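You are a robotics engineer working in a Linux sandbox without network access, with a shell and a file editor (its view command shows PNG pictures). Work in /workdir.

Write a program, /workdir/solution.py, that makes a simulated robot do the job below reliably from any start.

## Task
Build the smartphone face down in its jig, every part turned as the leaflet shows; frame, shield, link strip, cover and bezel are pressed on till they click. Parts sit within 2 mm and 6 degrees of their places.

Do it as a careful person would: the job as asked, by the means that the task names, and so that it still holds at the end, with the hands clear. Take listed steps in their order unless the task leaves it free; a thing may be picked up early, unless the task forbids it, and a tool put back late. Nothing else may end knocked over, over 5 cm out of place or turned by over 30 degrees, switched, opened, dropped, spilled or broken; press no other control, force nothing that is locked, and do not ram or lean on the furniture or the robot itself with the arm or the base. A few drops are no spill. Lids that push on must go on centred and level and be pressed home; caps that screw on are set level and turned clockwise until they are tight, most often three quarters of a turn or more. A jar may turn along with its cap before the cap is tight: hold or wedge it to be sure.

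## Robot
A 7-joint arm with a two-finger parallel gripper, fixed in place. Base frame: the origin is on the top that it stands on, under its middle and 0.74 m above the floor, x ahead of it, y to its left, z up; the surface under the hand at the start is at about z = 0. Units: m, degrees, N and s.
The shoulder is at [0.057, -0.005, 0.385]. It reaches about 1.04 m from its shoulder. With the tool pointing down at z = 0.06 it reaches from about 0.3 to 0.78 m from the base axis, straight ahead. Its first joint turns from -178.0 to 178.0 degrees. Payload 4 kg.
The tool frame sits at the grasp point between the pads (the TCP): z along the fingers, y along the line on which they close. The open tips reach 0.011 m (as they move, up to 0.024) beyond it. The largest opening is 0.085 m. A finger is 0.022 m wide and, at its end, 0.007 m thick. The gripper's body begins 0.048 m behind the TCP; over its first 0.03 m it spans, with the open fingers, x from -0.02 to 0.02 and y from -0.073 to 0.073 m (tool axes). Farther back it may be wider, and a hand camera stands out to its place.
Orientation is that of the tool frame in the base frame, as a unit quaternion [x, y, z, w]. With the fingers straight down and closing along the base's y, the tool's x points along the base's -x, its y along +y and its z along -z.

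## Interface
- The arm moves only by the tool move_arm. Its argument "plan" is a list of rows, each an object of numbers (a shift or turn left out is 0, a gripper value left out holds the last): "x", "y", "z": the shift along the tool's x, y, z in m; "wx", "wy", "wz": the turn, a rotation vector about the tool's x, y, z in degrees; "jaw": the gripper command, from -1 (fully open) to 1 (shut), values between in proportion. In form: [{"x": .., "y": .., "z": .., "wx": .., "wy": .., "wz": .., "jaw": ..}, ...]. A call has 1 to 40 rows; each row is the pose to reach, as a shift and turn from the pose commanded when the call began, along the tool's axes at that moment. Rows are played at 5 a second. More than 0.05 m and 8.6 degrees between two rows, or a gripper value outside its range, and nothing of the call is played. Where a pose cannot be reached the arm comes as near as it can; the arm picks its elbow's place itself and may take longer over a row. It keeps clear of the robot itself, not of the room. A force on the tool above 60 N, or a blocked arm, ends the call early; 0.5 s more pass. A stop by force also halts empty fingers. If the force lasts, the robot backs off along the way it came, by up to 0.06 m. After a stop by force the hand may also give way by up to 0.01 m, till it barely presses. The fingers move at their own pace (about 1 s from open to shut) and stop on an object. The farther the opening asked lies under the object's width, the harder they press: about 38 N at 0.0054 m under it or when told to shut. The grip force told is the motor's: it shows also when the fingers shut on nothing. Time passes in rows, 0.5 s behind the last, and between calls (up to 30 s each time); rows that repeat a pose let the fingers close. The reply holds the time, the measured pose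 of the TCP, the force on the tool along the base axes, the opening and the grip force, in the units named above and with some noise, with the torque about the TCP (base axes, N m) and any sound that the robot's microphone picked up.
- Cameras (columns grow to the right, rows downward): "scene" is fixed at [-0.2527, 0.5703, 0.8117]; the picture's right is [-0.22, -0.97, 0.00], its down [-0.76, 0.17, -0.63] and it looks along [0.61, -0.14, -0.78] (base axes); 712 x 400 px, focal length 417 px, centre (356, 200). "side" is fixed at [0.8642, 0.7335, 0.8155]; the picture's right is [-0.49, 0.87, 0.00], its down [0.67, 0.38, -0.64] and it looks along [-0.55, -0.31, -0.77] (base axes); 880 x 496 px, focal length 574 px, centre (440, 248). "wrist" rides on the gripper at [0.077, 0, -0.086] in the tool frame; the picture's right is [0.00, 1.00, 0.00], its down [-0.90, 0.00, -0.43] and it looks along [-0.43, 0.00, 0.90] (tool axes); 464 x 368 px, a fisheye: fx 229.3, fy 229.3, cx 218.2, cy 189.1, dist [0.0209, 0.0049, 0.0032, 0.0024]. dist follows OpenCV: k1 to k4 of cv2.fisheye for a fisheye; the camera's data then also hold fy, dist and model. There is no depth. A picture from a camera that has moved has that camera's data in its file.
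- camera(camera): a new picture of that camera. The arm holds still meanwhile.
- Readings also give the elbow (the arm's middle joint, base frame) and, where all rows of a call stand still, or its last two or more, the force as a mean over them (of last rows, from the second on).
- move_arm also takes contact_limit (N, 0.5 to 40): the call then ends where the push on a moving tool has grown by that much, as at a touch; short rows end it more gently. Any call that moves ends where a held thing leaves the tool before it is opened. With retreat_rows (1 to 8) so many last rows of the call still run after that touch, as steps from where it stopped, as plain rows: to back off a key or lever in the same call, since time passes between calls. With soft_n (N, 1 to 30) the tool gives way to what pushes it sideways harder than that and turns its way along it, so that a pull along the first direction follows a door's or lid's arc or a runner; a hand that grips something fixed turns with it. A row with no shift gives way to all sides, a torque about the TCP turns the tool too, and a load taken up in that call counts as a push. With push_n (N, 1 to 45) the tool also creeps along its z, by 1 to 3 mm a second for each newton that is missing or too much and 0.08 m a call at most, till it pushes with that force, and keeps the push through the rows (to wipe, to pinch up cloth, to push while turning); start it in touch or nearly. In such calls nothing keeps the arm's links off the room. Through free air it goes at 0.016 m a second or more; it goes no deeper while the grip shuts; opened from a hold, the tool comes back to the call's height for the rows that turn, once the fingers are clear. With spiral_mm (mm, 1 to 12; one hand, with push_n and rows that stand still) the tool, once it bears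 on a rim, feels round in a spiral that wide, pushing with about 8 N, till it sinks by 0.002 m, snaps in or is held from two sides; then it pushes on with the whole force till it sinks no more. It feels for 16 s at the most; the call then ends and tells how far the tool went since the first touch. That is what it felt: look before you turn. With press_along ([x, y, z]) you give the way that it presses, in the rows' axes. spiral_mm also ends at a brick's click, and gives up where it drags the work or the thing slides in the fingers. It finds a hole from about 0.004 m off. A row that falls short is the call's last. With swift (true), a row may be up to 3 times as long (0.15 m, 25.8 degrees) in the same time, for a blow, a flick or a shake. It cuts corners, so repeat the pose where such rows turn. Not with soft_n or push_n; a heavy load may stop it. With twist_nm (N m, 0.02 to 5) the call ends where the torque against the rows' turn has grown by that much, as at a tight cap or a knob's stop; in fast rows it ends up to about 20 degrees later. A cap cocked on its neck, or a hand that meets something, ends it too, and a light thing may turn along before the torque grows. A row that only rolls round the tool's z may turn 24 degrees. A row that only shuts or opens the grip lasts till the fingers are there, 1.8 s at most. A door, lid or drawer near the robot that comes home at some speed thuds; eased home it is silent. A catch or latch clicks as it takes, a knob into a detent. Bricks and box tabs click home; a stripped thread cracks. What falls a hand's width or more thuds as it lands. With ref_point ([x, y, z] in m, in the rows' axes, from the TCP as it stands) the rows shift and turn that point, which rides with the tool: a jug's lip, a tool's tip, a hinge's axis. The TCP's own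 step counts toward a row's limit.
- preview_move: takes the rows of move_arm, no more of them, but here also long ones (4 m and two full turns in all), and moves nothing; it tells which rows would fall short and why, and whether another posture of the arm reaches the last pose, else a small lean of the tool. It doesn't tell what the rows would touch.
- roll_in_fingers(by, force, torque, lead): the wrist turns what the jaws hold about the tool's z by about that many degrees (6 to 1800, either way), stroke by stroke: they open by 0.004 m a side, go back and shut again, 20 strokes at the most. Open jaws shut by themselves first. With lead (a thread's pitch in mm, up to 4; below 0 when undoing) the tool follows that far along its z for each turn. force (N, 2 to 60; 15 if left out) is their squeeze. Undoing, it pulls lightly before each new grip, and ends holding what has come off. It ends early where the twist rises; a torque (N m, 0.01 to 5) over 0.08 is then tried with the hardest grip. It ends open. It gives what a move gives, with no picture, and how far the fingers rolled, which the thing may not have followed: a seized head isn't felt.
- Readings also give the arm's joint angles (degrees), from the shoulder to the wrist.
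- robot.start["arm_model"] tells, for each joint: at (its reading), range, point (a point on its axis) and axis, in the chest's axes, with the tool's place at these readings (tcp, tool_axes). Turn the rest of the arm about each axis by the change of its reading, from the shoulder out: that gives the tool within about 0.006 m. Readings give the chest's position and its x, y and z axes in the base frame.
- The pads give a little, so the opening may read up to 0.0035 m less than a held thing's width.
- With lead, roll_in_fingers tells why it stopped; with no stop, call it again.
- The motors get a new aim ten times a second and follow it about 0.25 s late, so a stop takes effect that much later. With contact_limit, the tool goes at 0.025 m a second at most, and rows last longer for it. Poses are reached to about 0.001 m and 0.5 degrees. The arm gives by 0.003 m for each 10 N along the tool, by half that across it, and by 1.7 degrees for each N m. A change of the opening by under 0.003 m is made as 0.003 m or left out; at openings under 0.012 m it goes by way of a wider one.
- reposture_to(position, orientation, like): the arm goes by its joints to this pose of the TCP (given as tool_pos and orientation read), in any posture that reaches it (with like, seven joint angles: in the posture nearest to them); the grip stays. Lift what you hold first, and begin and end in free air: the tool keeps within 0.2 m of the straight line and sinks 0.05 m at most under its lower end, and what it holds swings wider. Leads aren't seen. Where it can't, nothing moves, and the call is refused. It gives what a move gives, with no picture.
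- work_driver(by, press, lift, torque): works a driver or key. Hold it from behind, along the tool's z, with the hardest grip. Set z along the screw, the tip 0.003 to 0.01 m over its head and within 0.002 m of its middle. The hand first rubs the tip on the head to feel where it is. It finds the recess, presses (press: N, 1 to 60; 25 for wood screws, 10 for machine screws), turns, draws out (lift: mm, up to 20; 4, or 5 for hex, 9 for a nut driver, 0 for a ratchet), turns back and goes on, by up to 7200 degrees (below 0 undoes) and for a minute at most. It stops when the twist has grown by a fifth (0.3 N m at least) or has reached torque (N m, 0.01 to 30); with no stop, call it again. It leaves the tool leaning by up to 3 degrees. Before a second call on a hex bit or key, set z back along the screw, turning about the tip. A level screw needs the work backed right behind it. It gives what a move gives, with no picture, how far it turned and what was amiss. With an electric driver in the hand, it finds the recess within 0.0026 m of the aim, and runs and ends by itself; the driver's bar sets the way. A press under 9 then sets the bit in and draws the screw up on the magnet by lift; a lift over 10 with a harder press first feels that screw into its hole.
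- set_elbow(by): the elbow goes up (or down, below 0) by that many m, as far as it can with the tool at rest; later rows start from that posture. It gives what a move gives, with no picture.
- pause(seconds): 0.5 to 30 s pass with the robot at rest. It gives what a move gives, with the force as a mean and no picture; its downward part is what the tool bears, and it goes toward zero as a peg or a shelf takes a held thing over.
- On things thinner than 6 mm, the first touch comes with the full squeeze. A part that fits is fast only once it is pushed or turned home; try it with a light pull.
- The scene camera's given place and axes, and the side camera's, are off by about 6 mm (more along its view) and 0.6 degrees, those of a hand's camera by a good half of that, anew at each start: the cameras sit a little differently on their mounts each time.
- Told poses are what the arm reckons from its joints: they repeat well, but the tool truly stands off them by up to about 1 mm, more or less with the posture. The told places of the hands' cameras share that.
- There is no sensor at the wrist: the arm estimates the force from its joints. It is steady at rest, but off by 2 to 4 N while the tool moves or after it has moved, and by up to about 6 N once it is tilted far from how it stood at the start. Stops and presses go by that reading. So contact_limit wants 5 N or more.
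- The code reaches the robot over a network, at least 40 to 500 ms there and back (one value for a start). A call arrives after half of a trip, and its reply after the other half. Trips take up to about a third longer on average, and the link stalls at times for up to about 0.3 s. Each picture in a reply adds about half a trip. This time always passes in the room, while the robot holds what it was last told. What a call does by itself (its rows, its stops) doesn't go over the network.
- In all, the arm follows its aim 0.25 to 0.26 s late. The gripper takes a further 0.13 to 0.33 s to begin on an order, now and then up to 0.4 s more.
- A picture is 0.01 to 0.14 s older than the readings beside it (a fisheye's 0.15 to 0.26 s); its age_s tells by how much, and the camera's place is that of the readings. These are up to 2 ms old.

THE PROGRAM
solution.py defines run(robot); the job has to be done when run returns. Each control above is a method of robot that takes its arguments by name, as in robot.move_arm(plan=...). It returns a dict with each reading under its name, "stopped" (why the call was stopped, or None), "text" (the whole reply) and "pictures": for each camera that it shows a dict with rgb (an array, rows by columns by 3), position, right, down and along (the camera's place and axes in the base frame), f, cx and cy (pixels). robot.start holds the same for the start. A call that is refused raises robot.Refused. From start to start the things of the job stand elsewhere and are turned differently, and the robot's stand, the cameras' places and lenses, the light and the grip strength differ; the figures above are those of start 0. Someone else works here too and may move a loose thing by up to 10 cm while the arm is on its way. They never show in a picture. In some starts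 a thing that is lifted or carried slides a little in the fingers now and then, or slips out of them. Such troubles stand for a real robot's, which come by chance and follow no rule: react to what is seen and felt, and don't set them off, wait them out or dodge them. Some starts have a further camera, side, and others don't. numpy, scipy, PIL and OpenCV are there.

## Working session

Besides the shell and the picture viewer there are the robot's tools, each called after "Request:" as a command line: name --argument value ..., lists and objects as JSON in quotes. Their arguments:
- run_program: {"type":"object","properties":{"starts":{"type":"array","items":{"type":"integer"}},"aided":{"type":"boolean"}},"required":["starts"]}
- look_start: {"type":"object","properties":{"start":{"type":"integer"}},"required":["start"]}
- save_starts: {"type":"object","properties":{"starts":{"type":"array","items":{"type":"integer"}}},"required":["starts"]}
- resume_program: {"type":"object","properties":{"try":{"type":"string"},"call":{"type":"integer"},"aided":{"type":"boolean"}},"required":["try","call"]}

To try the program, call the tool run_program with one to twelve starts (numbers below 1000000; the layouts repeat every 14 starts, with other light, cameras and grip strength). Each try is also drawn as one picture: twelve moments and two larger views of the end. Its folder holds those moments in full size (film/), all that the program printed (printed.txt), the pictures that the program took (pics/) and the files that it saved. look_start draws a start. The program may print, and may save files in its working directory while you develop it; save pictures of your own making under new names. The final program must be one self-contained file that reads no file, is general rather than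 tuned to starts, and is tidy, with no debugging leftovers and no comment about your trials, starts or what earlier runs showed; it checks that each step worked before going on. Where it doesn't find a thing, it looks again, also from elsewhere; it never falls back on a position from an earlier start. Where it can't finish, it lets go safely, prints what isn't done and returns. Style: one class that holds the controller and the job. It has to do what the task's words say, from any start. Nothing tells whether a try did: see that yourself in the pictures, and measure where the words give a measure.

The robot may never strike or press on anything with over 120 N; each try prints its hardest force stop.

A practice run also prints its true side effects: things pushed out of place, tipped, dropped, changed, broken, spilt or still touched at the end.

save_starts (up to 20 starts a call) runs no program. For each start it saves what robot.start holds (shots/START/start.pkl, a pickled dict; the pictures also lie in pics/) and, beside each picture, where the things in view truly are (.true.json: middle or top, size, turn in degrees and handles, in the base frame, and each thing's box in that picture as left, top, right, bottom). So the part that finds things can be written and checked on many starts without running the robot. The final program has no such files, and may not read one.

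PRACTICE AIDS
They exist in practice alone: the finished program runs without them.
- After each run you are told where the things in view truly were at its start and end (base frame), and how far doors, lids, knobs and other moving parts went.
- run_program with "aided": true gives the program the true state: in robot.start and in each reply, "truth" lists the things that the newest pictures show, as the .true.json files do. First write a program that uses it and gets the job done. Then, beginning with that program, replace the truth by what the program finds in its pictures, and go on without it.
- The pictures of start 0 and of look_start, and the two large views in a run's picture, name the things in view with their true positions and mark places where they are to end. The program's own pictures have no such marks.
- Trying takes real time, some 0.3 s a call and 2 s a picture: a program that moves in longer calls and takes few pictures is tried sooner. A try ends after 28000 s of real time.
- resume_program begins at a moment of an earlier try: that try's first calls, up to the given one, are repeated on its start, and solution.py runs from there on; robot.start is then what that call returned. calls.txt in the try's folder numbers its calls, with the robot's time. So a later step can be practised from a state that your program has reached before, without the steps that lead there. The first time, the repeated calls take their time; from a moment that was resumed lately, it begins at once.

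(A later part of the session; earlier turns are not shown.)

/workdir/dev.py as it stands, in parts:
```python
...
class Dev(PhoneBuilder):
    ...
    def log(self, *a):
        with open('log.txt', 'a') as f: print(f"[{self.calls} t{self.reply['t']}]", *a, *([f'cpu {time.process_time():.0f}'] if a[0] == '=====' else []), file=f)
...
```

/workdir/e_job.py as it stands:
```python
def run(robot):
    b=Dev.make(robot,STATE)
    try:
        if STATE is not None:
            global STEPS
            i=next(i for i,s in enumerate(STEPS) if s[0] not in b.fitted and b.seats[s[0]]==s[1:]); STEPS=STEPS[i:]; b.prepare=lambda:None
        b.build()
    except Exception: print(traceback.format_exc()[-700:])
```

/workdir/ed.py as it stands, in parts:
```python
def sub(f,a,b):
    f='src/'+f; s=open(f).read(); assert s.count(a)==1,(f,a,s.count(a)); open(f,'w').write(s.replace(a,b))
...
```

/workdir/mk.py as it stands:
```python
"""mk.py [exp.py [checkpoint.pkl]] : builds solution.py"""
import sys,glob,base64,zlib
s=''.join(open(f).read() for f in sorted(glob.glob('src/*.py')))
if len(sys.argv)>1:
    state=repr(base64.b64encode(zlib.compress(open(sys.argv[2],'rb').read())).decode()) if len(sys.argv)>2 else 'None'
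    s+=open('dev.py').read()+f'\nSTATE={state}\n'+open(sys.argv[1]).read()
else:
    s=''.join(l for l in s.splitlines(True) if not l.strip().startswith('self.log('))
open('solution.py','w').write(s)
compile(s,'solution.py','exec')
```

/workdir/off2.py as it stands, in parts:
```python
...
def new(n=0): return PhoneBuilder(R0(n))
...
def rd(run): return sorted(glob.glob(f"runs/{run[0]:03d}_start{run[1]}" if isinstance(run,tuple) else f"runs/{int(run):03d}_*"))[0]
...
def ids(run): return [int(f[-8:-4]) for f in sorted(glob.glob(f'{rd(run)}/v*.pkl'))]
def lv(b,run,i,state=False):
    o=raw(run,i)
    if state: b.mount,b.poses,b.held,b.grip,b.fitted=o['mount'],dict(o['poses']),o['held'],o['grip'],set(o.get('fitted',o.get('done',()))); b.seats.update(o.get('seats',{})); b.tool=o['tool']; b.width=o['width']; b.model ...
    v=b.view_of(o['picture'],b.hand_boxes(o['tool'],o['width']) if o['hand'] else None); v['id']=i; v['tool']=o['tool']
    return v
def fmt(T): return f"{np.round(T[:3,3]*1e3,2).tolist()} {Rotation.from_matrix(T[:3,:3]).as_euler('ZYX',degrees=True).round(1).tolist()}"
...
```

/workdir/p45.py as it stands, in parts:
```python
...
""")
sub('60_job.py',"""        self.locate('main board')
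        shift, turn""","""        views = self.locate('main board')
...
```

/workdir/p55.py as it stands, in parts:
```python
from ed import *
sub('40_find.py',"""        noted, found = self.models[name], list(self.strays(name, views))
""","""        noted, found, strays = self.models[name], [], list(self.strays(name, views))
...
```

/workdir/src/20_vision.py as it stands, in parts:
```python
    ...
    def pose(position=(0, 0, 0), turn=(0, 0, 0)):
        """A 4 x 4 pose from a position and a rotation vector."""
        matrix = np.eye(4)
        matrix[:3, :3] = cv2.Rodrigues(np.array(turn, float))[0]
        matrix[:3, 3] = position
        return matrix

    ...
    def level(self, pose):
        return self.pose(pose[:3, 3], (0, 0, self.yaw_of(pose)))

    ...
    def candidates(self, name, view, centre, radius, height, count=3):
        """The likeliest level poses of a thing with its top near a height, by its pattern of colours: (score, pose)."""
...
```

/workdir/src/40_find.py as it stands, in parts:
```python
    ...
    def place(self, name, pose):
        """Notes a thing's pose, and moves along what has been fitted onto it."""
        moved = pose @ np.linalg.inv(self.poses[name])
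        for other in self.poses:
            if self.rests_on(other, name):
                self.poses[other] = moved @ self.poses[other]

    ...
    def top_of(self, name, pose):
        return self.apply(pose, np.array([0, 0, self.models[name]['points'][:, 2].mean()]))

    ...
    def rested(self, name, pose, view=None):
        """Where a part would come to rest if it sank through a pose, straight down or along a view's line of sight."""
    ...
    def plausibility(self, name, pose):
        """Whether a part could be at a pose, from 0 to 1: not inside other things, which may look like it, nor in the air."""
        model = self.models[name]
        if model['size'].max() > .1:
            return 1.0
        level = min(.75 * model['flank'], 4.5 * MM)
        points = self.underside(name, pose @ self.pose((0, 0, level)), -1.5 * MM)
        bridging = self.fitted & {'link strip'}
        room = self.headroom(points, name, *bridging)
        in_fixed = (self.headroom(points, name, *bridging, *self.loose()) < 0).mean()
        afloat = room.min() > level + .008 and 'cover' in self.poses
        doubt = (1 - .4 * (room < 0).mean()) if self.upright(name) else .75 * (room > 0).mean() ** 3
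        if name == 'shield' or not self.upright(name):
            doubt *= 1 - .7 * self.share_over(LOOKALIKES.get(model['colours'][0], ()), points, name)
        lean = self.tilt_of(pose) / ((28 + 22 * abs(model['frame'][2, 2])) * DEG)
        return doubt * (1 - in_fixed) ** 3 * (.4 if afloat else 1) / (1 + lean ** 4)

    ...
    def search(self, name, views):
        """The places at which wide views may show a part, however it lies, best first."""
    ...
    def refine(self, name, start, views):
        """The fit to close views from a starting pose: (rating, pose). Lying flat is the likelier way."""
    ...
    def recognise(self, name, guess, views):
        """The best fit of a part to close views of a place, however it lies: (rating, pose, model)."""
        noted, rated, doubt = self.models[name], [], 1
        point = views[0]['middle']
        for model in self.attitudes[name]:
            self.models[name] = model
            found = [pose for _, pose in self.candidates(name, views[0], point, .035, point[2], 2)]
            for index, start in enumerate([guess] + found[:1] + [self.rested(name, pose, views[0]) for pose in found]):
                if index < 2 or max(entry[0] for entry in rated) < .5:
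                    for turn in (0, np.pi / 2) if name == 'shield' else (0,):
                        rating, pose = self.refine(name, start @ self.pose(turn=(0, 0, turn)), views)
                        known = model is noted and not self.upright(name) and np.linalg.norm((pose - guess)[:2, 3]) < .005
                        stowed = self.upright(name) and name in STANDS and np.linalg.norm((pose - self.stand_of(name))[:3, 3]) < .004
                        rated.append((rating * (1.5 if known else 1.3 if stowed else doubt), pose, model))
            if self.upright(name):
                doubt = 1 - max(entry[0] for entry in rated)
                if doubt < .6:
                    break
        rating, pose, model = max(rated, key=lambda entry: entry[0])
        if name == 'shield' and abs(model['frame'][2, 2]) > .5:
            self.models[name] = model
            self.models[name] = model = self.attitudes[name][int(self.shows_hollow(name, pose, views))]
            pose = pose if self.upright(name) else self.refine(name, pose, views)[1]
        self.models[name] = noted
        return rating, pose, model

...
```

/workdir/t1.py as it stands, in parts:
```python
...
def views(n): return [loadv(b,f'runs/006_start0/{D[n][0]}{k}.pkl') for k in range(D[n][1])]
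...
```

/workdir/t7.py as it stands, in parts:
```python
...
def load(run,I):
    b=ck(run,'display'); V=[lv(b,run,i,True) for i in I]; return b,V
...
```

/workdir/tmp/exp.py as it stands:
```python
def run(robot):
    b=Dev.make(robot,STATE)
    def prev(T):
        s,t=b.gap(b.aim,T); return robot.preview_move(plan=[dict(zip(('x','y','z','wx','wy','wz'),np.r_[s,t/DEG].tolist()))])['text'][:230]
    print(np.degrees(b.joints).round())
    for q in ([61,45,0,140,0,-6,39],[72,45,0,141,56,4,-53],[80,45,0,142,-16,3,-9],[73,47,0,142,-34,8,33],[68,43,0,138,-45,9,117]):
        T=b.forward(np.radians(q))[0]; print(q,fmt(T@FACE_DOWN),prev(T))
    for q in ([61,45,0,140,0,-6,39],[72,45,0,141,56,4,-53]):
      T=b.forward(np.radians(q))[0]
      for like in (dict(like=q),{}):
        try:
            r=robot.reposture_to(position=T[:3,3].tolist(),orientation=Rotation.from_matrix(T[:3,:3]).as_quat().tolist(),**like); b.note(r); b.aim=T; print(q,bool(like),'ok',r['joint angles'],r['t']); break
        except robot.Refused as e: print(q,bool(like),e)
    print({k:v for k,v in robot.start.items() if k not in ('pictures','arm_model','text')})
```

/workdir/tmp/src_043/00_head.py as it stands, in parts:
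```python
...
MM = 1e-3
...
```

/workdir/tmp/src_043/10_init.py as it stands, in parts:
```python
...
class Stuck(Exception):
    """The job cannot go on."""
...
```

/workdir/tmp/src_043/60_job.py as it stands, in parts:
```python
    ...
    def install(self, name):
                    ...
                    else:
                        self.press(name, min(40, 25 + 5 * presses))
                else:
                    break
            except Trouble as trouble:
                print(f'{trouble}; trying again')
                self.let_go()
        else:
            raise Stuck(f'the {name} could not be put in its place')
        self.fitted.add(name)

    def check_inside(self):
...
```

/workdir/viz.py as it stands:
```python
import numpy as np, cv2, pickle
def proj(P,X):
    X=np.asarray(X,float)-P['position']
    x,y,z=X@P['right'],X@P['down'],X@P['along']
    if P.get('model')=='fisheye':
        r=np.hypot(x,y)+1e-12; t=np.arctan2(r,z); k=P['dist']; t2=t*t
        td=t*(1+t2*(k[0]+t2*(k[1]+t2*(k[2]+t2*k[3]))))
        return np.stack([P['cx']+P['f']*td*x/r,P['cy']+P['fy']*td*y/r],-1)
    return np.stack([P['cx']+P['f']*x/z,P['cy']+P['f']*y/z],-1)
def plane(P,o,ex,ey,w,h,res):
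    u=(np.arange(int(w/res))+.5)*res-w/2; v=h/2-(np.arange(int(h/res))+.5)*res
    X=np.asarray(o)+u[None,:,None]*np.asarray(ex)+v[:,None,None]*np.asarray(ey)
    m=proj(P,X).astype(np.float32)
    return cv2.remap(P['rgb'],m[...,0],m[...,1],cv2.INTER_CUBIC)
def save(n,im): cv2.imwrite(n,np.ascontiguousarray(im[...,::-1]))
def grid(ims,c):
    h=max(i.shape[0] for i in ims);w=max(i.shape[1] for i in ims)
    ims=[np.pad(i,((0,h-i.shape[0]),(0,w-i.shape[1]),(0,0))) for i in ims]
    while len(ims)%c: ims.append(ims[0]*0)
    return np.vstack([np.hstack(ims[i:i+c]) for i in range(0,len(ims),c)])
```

```bash
cd /workdir; cat > t34.py <<'E'
from off2 import *
run=(43,148); n='main board'
for c in (715,718,721,756):
    a=max(i for i in ids(run) if i<c)
    b=new(); b.balance=pickle.load(open(sorted(glob.glob(rd(run)+'/ck_*'))[-1],'rb'))['balance']
    vs=[lv(b,run,a),lv(b,run,c,True)]
    pt=b.top_of(n,b.poses[n])
    print(c,'noted',fmt(b.poses[n]))
    for s,p in b.candidates(n,vs[0],pt,.035,pt[2],3): print('   ',round(s,2),fmt(p))
    for dx,dy in ((5,0),(-5,0),(0,5),(0,-5)):
        r,p=b.refine(n,b.poses[n]@b.pose((dx*MM,dy*MM,0)),vs); print('  ring',dx,dy,round(r,2),fmt(p))
E
python3 t34.py; grep -h "BOARD" runs/04[23]_*/log.txt | cut -c1-90 | awk '{$1="";$2="";print}' | tr '\n' ';' | cut -c1-3500
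```

```text
715 noted [494.17, 10.22, 30.99] [131.6, 0.0, 0.0]
    0.35 [491.12, 30.57, 30.99] [-128.0, 0.0, 0.0]
    0.33 [467.72, 30.57, 30.99] [-40.0, 0.0, 0.0]
    0.33 [495.62, 13.47, 30.99] [168.0, 0.0, 0.0]
  ring 5 0 0.09 [493.88, 11.39, 31.45] [142.1, 0.0, 0.0]
  ring -5 0 0.08 [495.76, 6.59, 38.66] [129.4, 0.0, 0.0]
  ring 0 5 0.71 [488.46, 5.1, 31.02] [138.4, 0.0, 0.0]
  ring 0 -5 0.05 [498.48, 13.65, 32.16] [128.9, -0.0, 0.0]
718 noted [494.17, 10.22, 30.99] [131.6, 0.0, 0.0]
    0.36 [488.42, 4.47, 30.99] [136.0, 0.0, 0.0]
    0.33 [491.12, 29.67, 30.99] [-128.0, 0.0, 0.0]
    0.33 [501.02, -22.53, 30.99] [-176.0, 0.0, 0.0]
  ring 5 0 0.11 [490.86, 7.21, 31.56] [129.8, 0.0, -0.0]
  ring -5 0 0.14 [493.25, 5.31, 37.59] [134.5, 0.0, 0.0]
  ring 0 5 0.69 [488.44, 5.14, 30.91] [138.4, 0.0, 0.0]
  ring 0 -5 0.04 [498.42, 13.53, 31.8] [128.2, -0.0, 0.0]
721 noted [494.17, 10.22, 30.99] [131.6, 0.0, 0.0]
    0.34 [491.12, 30.57, 30.99] [-128.0, 0.0, 0.0]
    0.33 [467.72, 30.57, 30.99] [-40.0, 0.0, 0.0]
    0.31 [496.52, 13.47, 30.99] [168.0, 0.0, 0.0]
  ring 5 0 0.1 [492.06, 8.81, 33.3] [131.0, 6.9, 3.7]
  ring -5 0 0.1 [493.17, 10.67, 38.28] [134.7, 17.2, 1.7]
  ring 0 5 0.69 [488.36, 5.13, 31.02] [138.3, -0.0, 0.0]
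  ring 0 -5 0.05 [499.61, 15.89, 31.71] [134.9, -0.0, -0.0]
756 noted [493.33, 9.37, 31.58] [131.4, 0.0, 0.0]
    0.36 [490.28, 30.63, 31.58] [-128.0, 0.0, 0.0]
    0.35 [496.58, 15.33, 31.58] [168.0, 0.0, 0.0]
    0.34 [465.98, 29.73, 31.58] [-32.0, 0.0, 0.0]
  ring 5 0 0.7 [488.3, 5.01, 30.66] [138.1, -0.0, 0.0]
  ring -5 0 0.7 [488.3, 5.01, 30.64] [138.1, -0.0, 0.0]
  ring 0 5 0.7 [488.3, 5.01, 30.64] [138.1, -0.0, 0.0]
  ring 0 -5 0.05 [500.3, 16.11, 39.56] [127.4, 0.0, 0.0]
  BOARD [ 1.3 -1.8 1. ] [ 1.5 -1.6 0.2];  BOARD [ 1.5 -1.1 1. ] [ 1.5 -1.6 -0.6];  BOARD [ 2. -1. 1.] [ 1.5 -1.6 0.6];  BOARD [ 1.5 -0.9 1. ] [ 1.5 -1.6 0.4];  BOARD [0.4 0.4 0.4] [ 0.4 -0.6 -0.1];  BOARD [0.2 1.9 0.3] [ 0.4 -0.6 0.5];  BOARD [-2. -1.5 0.3] [ 0.4 -0.6 1.8];  BOARD [-2. -1.4 0.3] [ 0.4 -0.6 1.4];  BOARD [ 0.2 -0.1 0.6] [ 1.4 -0.6 -0.1];  BOARD [ 0.6 -0.3 0.6] [ 1.4 -0.6 0.7];  BOARD [-2. -3.2 0.5] [ 1.4 -0.6 0.9];  BOARD [-2.1 -4.4 0.5] [ 1.4 -0.6 0.1];  BOARD [1. 0.6 1.1] [ 2. -1.6 -0.2];  BOARD [ 0.9 -0.1 1.1] [ 2. -1.6 -0.1];  BOARD [0.1 0.8 1.1] [ 2. -1.6 -0.4];  BOARD [0.7 0.3 1.1] [ 2. -1.6 0.6];  BOARD [ 1. -2.3 1. ] [ 2. -1.7 0.4];  BOARD [ 1. -2.3 1. ] [ 2. -1.7 0.4];  BOARD [ 1. -2.3 1. ] [ 2. -1.7 0.4];  BOARD [-0.1 0.3 0.3] [ 1.5 -0. 0.3];  BOARD [-0.3 0.5 0.3] [ 1.5 -0. 0.4];  BOARD [-0.9 0.9 0.3] [ 1.5 -0. 0.2];  BOARD [-1.1 -0.4 0.3] [ 1.5 -0.1 1.2];  BOARD [ 0.6 -0.3 0.5] [ 0.6 -0.9 0.6];  BOARD [ 0.1 -0.2 0.5] [ 0.6 -0.9 0.2];  BOARD [-2.9 -1.9 0.5] [ 0.5 -0.9 0.4];  BOARD [-2.2 -2.2 0.5] [ 0.6 -0.9 0.9];  BOARD [ 0.1 -0.3 0.3] [1.4 0. 0.5];  BOARD [-0.6 -0.7 0.3] [1.3 0. 0.2];  BOARD [ 0.3 -0.3 0.3] [1.4 0. 0.5];  BOARD [ 0.3 -0.5 0.3] [1.4 0. 0. ];  BOARD [ 0.2 -0.2 0.9] [ 1.2 -1.4 0.1];  BOARD [-0.5 -2. 0.8] [ 1.2 -1.4 -0.2];  BOARD [-4.3 -5.2 0.8] [ 1.2 -1.4 0.5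];  BOARD [ 0.9 -1.9 0.8] [ 1.2 -1.4 1.4];  BOARD [-0.2 -0.8 0.8] [ 1.2 -1.4 -3.1];  BOARD [-0. -0.8 0.8] [ 1.2 -1.4 -2.3];  BOARD [-0.2 -0.1 0.4] [-1.2 -0.3 -0.1];  BOARD [-0.1 -0.1 0.4] [-1.2 -0.3 0.1];  BOARD [-0.1 -0.1 0.4] [-1.2 -0.3 0. ];  BOARD [-0.4 0.7 0.3] [-1.2 -0.3 0.9];  BOARD [-3.3 -2.1 0.4] [-1.2 -0.3 0.4];  BOARD [-2.9 -3.7 1.1] [-0.7 -2.5 -0.6];  BOARD [0.1 0.7 1.3] [ 3.7 -1.4 0.6];  BOARD [-0. 0.8 1.4] [ 4. -1.3 0.3];  BOARD [0.7 0.9 0.8] [-0.5 -1.7 -0. ];  BOARD [0.1 1.4 0.9] [-0.5 -1.7 -0.2];  BOARD [0. 0.5 2.1] [ 9.6 -0.5 -0.1];  BOARD [-0. 1.1 -0.3] [12. -1.7 -0.1];  BOARD [-0.5 0.6 1.9] [ 9.3 0.2 -0.1];  BOARD [-0.5 -1.9 0.8] [-0.7 -1.7 8.2];  BOARD [-0.5 -2.8 2. ] [-4.1 -2.6 -0.3];  BOARD [ 0.3 -0.2 0.5] [-0.2 -1.1 -0.7];  BOARD [ 0.8 -1.2 0.5] [-0.2 -1.1 -0.3];  BOARD [-2.8 -2.9 0.5] [-0.2 -1.1 0.3];  BOARD [-2.5 -4.9 0.5] [-0.2 -1.1 -0.6];  BOARD [-0.1 -0. 0.5] [-0.2 -1.1 -7.1];  BOARD [-0.4 0.2 0.5] [ 0.6 -0.8 -0.1];  BOARD [-1.5 0.5 0.4] [ 0.6 -0.8 -0.9];  BOARD [-3.8 -1.3 0.4] [ 0.6 -0.8 -0.4];  BOARD [-4.2 -1.6 0.4] [ 0.6 -0.8 -0.3];  BOARD [ 0.1 -0.1 0.2] [-0.8 -1.1 -0.2];  BOARD [0.6 0.3 0.3] [-0.8 -1.1 -0.1];  BOARD [1.4 0.4 0.4] [-0.8 -1.1 0.1];  BOARD [1. 0.1 0.4] [-0.9 -1.1 1.2];  BOARD [ 0.5 -0.1 0.5] [ 0.5 -1. 0.6];  BOARD [ 2.2 -0.1 0.3] [ 0.5 -1. -1.9];  BOARD [ 2.2 -0.1 0.6] [ 0.5 -1. -2.5];  BOARD [ 2. 1.1 -0.2] [ 0.5 -1. -2. ];  BOARD [-0. 0.7 0.2] [ 0.3 -0.9 -0.6];  BOARD [-1.2 0.9 0.3] [ 0.3 -0.9 -1. ];  BOARD [-3.4 -2.5 0. ] [ 0.3 -1. 1.1];  BOARD [-3. -2.9 0.2] [ 0.3 -1. 1. ];  BOARD [ 0.2 -0.4 0.2] [1.4 0.2 0.2];  BOARD [ 0.9 -0.9 -0. ] [1.4 0.2 0.7];  BOARD [ 1.4 -1.1 0. ] [1.4 0.2 1.1];  BOARD [ 1.1 -1.4 0.1] [1.4 0.2 1.6];  BOARD [-0. 0.4 0.4] [ 0.3 -0.1 -1.1];  BOARD [0.1 1.1 0.8] [ 0.3 -0.1 -1.4];  BOARD [0.3 0.8 0.5]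 [ 0.3 -0.1 -0.1];  BOARD [0.5 0.4 0.3] [ 0.3 -0.1 -1. ];  BOARD [-0.3 0.5 0.4] [ 0.4 -1.9 0.2];  BOARD [-1.4 0.4 0.8] [ 0.4 -1.9 2.6];  BOARD [-4. -1.5 0.7] [ 0.4 -1.9 3.1];  BOARD [-4.4 -1.2 0.6] [ 0.4 -1.9 4.1];  BOARD [ 0.8 -0.3 0.8] [ 1.4 -1. 0.5];  BOARD [ 0.4 -0.2 0.5] [ 1.4 -1. 0.4];  BOARD [-0.2 -1. 0.4] [ 1.4 -1. 0.8];  BOARD [ 0.2 -0.8 0.4] [ 1.4 -1. 0.8];  BOARD [ 0.
```

```bash
cd /workdir; for s in 138 139 140 141 142 143 144 145 146 147 148 149; do echo == $s; grep -v refused runs/043_start$s/log.txt | grep -A4 "PLAN battery" | grep -E "PLAN|at grip|closed" | sed -E 's/^\[[0-9]+ t[0-9.]+\] //' | cut -c1-150; done
```

```text
== 138
PLAN battery [578.23, 466.08, -0.34] [-73.2, 0.0, -0.0] hold [0.0, 0.0, 21.6] [90.0, 0.0, 0.0] cost 1.9908 width 0.0521 bite 0.0016
at grip [-0.09, 0.34, 0.16] [0.2, -0.2, 0.0]
closed [-0.12, 0.44, -0.04] [0.2, -0.2, -0.1] 0.0525 14.0 [0.04 0.28 1.38]
== 139
PLAN battery [-27.28, 356.88, -0.24] [131.5, -0.0, 0.0] hold [0.0, 0.0, 21.6] [-90.0, 0.0, 0.0] cost 2.2383 width 0.0521 bite 0.0016
at grip [0.07, 0.33, -0.23] [0.2, 0.1, 0.1]
closed [0.07, 0.33, -0.33] [0.2, 0.1, 0.1] 0.0524 12.8 [ 0.85 -0.43  1.93]
== 140
PLAN battery [395.18, 505.96, 0.26] [-86.8, 0.0, 0.0] hold [0.0, 0.0, 21.6] [90.0, 0.0, 0.0] cost 1.9597 width 0.0521 bite 0.0016
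at grip [0.05, -0.07, 0.46] [0.4, 0.1, -0.0]
closed [-0.52, 1.2, -4.34] [0.4, 0.1, 0.1] 0.0476 0.1 [ 1.17 -1.66  1.72]
PLAN battery [395.43, 506.62, 0.26] [-87.0, -0.0, 0.0] hold [0.0, 0.0, 21.3] [-90.0, 0.0, 0.0] cost 1.9596 width 0.0521 bite 0.0019
at grip [0.15, -0.27, 0.06] [0.2, -0.1, 0.2]
closed [0.25, -0.27, -0.04] [0.2, -0.1, 0.2] 0.0523 12.7 [ 1.2  -0.9   2.08]
== 141
PLAN battery [114.89, 444.13, 8.24] [-111.3, -14.2, 5.4] hold [0.0, 0.0, 21.6] [90.0, 0.0, 0.0] cost 1.8467 width 0.0521 bite 0.0016
at grip [0.91, -0.36, -0.06] [-0.0, 0.1, -0.1]
closed [0.48, -0.35, -0.95] [-0.1, 0.2, 0.3] 0.048 1.3 [0.26 0.88 2.51]
PLAN battery [111.12, 439.01, 7.96] [-106.6, -14.5, 4.3] hold [0.0, 0.0, 21.59] [-90.0, 0.0, 0.0] cost 1.8549 width 0.0521 bite 0.0016
at grip [0.22, -0.11, 0.15] [0.1, -0.1, 0.1]
closed [0.21, -0.15, -0.07] [0.1, -0.1, 0.1] 0.0524 19.7 [1.11 0.22 1.84]
PLAN battery [112.24, 452.19, 6.11] [-104.7, -11.3, 3.0] hold [0.0, 2.24, 22.78] [-90.0, 10.0, 0.0] cost 2.8392 width 0.0521 bite 0.0021
at grip [0.05, 0.19, -0.78] [0.0, 0.2, 0.1]
closed [0.08, 0.21, -0.88] [-0.0, -0.2, 0.3] 0.0524 16.0 [-0.28  0.38 -0.1 ]
== 142
PLAN battery [437.53, 216.49, -0.14] [-155.8, 0.0, 0.0] hold [0.0, 0.0, 21.6] [90.0, 0.0, 0.0] cost 1.8461 width 0.0521 bite 0.0016
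at grip [0.54, 0.39, 0.06] [-0.0, 0.0, 0.2]
closed [0.54, 0.39, -0.24] [-0.0, 0.0, 0.0] 0.0525 16.6 [-2.3  -0.45  2.84]
== 143
PLAN battery [558.5, 59.43, -0.04] [177.0, 0.0, 0.0] hold [0.0, 0.0, 21.6] [90.0, 0.0, 0.0] cost 1.8409 width 0.0521 bite 0.0016
at grip [-0.0, 0.09, 0.26] [0.2, -0.2, -0.1]
closed [-0.0, 0.09, 0.16] [0.2, -0.2, -0.1] 0.0524 9.2 [-1.    0.51  2.13]
== 144
PLAN battery [578.72, 73.05, 6.0] [-175.2, -7.4, 6.2] hold [0.0, 0.0, 21.6] [-90.0, 0.0, 0.0] cost 1.8506 width 0.0521 bite 0.0016
at grip [-0.08, -0.36, 1.16] [0.0, 0.4, 0.0]
closed [0.1, -0.36, -0.34] [0.2, 0.4, 0.0] 0.0524 9.9 [-0.87  0.89 -0.22]
== 145
PLAN battery [394.27, 233.02, 7.38] [-79.6, -7.5, -9.3] hold [0.0, 0.0, 21.6] [90.0, 0.0, 0.0] cost 1.9662 width 0.0521 bite 0.0016
at grip [0.16, 0.17, -0.24] [0.2, 0.1, -0.0]
closed [0.08, 0.22, -0.47] [0.2, 0.0, -0.0] 0.0524 9.9 [-2.37 -0.64  0.94]
== 146
PLAN battery [346.49, 450.28, -0.14] [58.0, -0.0, 0.0] hold [0.0, 0.0, 21.6] [-90.0, 0.0, 0.0] cost 2.1974 width 0.0521 bite 0.0016
at grip [-0.23, -0.03, -0.14] [0.1, 0.0, -0.1]
closed [-0.23, -0.03, -0.34] [0.1, 0.0, -0.1] 0.0525 16.0 [-2.47  2.47  0.55]
== 147
PLAN battery [-15.75, 315.65, 7.49] [154.0, 12.3, -5.2] hold [0.0, 0.0, 21.6] [90.0, 0.0, 0.0] cost 2.2287 width 0.0521 bite 0.0016
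at grip [-0.02, 0.39, 0.09] [-0.0, 0.1, 0.4]
closed [-0.02, 0.39, 0.09] [-0.0, 0.1, 0.4] 0.0525 22.3 [ 0.12  0.77 -0.59]
== 148
PLAN battery [511.43, -136.95, 7.31] [43.4, -14.1, 0.1] hold [0.0, 0.0, 21.6] [-90.0, 0.0, 0.0] cost 1.9336 width 0.0521 bite 0.0016
at grip [0.14, 0.14, -0.29] [0.1, 0.1, -0.1]
closed [-0.73, -0.23, -1.62] [-0.0, 0.0, -0.3] 0.0485 0.6 [-0.6   0.24  1.78]
PLAN battery [513.94, -135.61, 7.4] [43.2, -14.7, -0.3] hold [0.0, 0.0, 21.57] [90.0, 0.0, 0.0] cost 1.9051 width 0.0521 bite 0.0016
at grip [-0.04, 0.0, 0.57] [0.0, -0.0, 0.1]
closed [0.54, -0.23, -0.82] [0.1, 0.2, 0.2] 0.0479 0.8 [1.19 0.41 1.34]
PLAN battery [516.41, -129.84, 8.62] [38.1, -17.5, -0.1] hold [-0.0, -2.24, 23.66] [90.0, 10.0, 0.0] cost 2.8026 width 0.0521 bite 0.0012
at grip [-0.44, -0.33, -0.37] [0.1, 0.0, -0.2]
closed [-0.3, -0.34, -0.34] [-0.4, -0.1, -0.1] 0.0515 9.4 [-0.29  0.03  1.91]
== 149
PLAN battery [445.91, 139.9, -0.34] [139.1, -0.0, 0.0] hold [0.0, 0.0, 21.6] [90.0, 0.0, 0.0] cost 1.8450 width 0.0521 bite 0.0016
at grip [0.22, -0.21, -0.04] [0.2, 0.1, -0.0]
closed [0.29, -0.14, -0.14] [0.2, 0.1, 0.1] 0.0524 13.5 [-0.49  0.16  0.81]
```

```bash
cd /workdir; cat > t35.py <<'E'
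import re,glob,numpy as np,sys,collections
D=collections.defaultdict(list)
for d in sorted(sum((glob.glob(f'runs/{int(r):03d}_*') for r in sys.argv[1].split(',')),[])):
    cur=None; last={}; k=0
    for l in open(d+'/log.txt'):
        m=re.search(r'===== ([a-z ]+) cpu',l)
        if m: k+=1; cur=(k,m[1])
        m=re.search(r'MISFIT ([a-z ]+) (\[.*?\]) (\[.*?\])',l)
        if m and cur and m[1]==cur[1]: last[cur]=eval(m[2])+eval(m[3])
    for c,v in last.items(): D[c].append(v)
for c,v in sorted(D.items()):
    v=np.array(v); print(f'{c[1]:15s}',len(v),'mean',v.mean(0).round(2),'max',abs(v).max(0).round(1))
E
python3 t35.py 43
```

```text
display         12 mean [-0.26 -0.04 -0.29  0.02  0.08 -0.04] max [0.8 0.8 0.8 0.4 0.7 0.6]
frame           12 mean [-0.09  0.16 -0.6  -0.12 -0.2  -0.21] max [0.9 1.2 1.6 0.5 0.7 0.6]
motor           12 mean [ 0.23 -0.05 -0.07  0.17 -1.37 -0.75] max [0.6 0.3 0.4 1.3 3.8 2.6]
charging board  12 mean [ 0.09 -0.12  0.02  0.09  0.29  0.99] max [0.2 0.5 0.2 1.3 2.5 2. ]
loudspeaker     12 mean [ 0.04  0.18  0.27 -0.32 -0.12  1.26] max [0.5 0.3 0.8 1.2 5.1 2.9]
silver camera   12 mean [-0.01 -0.02 -0.11 -0.22 -1.24  0.74] max [0.4 0.3 0.4 1.2 2.9 2.4]
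gold camera     12 mean [ 0.43 -0.43 -0.09 -0.03 -2.23 -2.35] max [0.6 0.8 0.6 1.1 4.5 6.3]
earpiece        12 mean [ 0.08 -0.31 -0.1  -0.23  0.02 -1.08] max [0.4 0.5 0.6 1.1 1.8 3.2]
battery         12 mean [ 0.03 -0.19  0.27  0.02  0.94 -0.82] max [0.3 0.5 1.1 0.7 2.8 3.1]
main board      12 mean [ 0.17 -0.04 -0.21  0.06 -1.4   0.32] max [0.7 1.  0.6 0.8 3.2 3.6]
shield          12 mean [ 0.06 -0.11  0.92 -0.02  0.59  0.52] max [0.6 0.5 1.8 1.7 4.9 3.3]
link strip      12 mean [ 0.3   0.08  1.66  0.26  1.4  -1.16] max [1.  1.  2.3 1.5 2.8 2.1]
main board      12 mean [ 0.26  0.03  0.21  0.08 -1.58  1.23] max [0.6 0.7 0.5 1.1 2.7 5. ]
cover           12 mean [-0.08 -0.52 -0.48 -0.12 -0.02  0.49] max [0.6 1.5 1.2 0.7 1.1 1. ]
bezel           12 mean [-0.19 -0.08 -0.   -0.45 -0.49 -1.24] max [0.6 0.3 1.1 1.2 1.5 4.9]
```

```bash
cd /workdir; cat > p56.py <<'E'
from ed import *
sub('60_job.py',"""            raise Stuck(f'the {name} could not be put in its place')
        self.fitted.add(name)""","""            raise Stuck(f'the {name} could not be put in its place')
        self.place(name, self.level(self.poses[name]))
        self.fitted.add(name)""")
sub('40_find.py',"level = min(.75 * model['flank'], 4.5 * MM)","level = np.clip(.75 * model['flank'], 2 * MM, 4.5 * MM)")
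sub('40_find.py',"""            for index, start in enumerate([guess] + found[:1] + [self.rested(name, pose, views[0]) for pose in found]):
""","""            starts = [guess] + found[:1] + [self.rested(name, pose, views[0]) for pose in found]
            if model is noted and guess is self.poses[name]:
                starts += [guess @ self.pose((x, y, 0)) for x, y in itertools.product((-.005, 0, .005), repeat=2) if x or y]
            for index, start in enumerate(starts):
""")
E
python3 p56.py; python3 t23.py 43:148 'main board' 715 718 721;  python3 t23.py 43:148 'link strip' 770 785; time python3 bench.py 43 'strip|bezel|board|shield' 2>&1 | cut -c1-200 | head -50
```

```text
0.71 [488.46, 5.1, 31.02] [138.4, 0.0, 0.0]
0.69 [488.44, 5.14, 30.91] [138.4, 0.0, 0.0]
0.68 [488.36, 5.13, 31.02] [138.3, -0.0, 0.0]
0.51 [526.65, 39.01, 30.23] [128.8, 0.0, 0.0]
0.55 [526.54, 39.14, 30.53] [128.9, 0.0, 0.0]
bezel           n=45 old 0.64 new 0.72
    (43, 140) [901, 904] old 0.24 T [346.04, 420.0, 36.3] [4.6, 16.2, 15.6] new 0.22  [332.27, 430.47, 12.62] [0.2, 0.0, 0.0]
    (43, 140) [921, 924] old 0.32 T [317.75, 270.8, 1.7] [0.3, 0.0, 0.0] new 0.31 E [317.79, 270.8, 1.71] [0.3, 0.0, -0.0]
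    (43, 140) [944, 947] old 0.34 T [392.87, 415.04, 1.31] [91.4, 0.0, 0.0] new 0.22 E [390.3, 419.64, 10.79] [-178.4, -0.0, 0.0]
    (43, 140) [962, 965] old 0.28 T [377.22, 391.87, 32.98] [90.1, 0.0, 0.0] new 0.18 E [376.91, 399.52, 15.62] [90.9, 0.0, 0.0]
    (43, 140) [1019, 1023] old 0.27 T [24.12, 0.64, -2.26] [-97.0, 0.0, 0.3] new 0.15  [-1.58, -2.32, -1.22] [-180.0, 0.3, -0.0]
charging board  n=31 old 0.56 new 0.63
link strip      n=34 old 0.68 new 0.79
    (43, 148) [767, 770] old 0.19  [526.65, 39.01, 30.23] [128.8, 0.0, 0.0] new 0.51  [526.65, 39.01, 30.23] [128.8, 0.0, 0.0]
    (43, 148) [794, 797] old 0.14  [526.46, 39.13, 30.08] [129.0, 2.9, 0.1] new 0.37  [526.47, 39.13, 30.07] [129.0, 2.9, 0.1]
    (43, 148) [817, 820] old 0.17  [526.54, 39.07, 30.3] [129.0, 2.1, 0.1] new 0.45  [526.53, 39.09, 30.32] [128.9, 0.0, 0.0]
    (43, 148) [823, 826] old 0.14  [526.72, 39.07, 30.08] [128.9, 2.3, 0.1] new 0.40  [526.68, 39.09, 30.14] [128.9, 0.0, 0.0]
    (43, 148) [911, 914] old 0.17  [524.08, 42.97, 32.62] [115.8, -20.4, 4.0] new 0.33  [526.56, 39.03, 30.02] [128.9, 0.0, 0.0]
main board      n=106 old 0.66 new 0.69
shield          n=31 old 0.89 new 0.96
real	1m40.035s
user	3m15.830s
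sys	0m1.033s
```

```bash
cd /workdir; python3 mk.py e_job.py; rm -rf tmp/src_044; cp -r src tmp/src_044; df -h . | tail -1
```

```text
/dev/vda        252G   23G   59G  29% /
```

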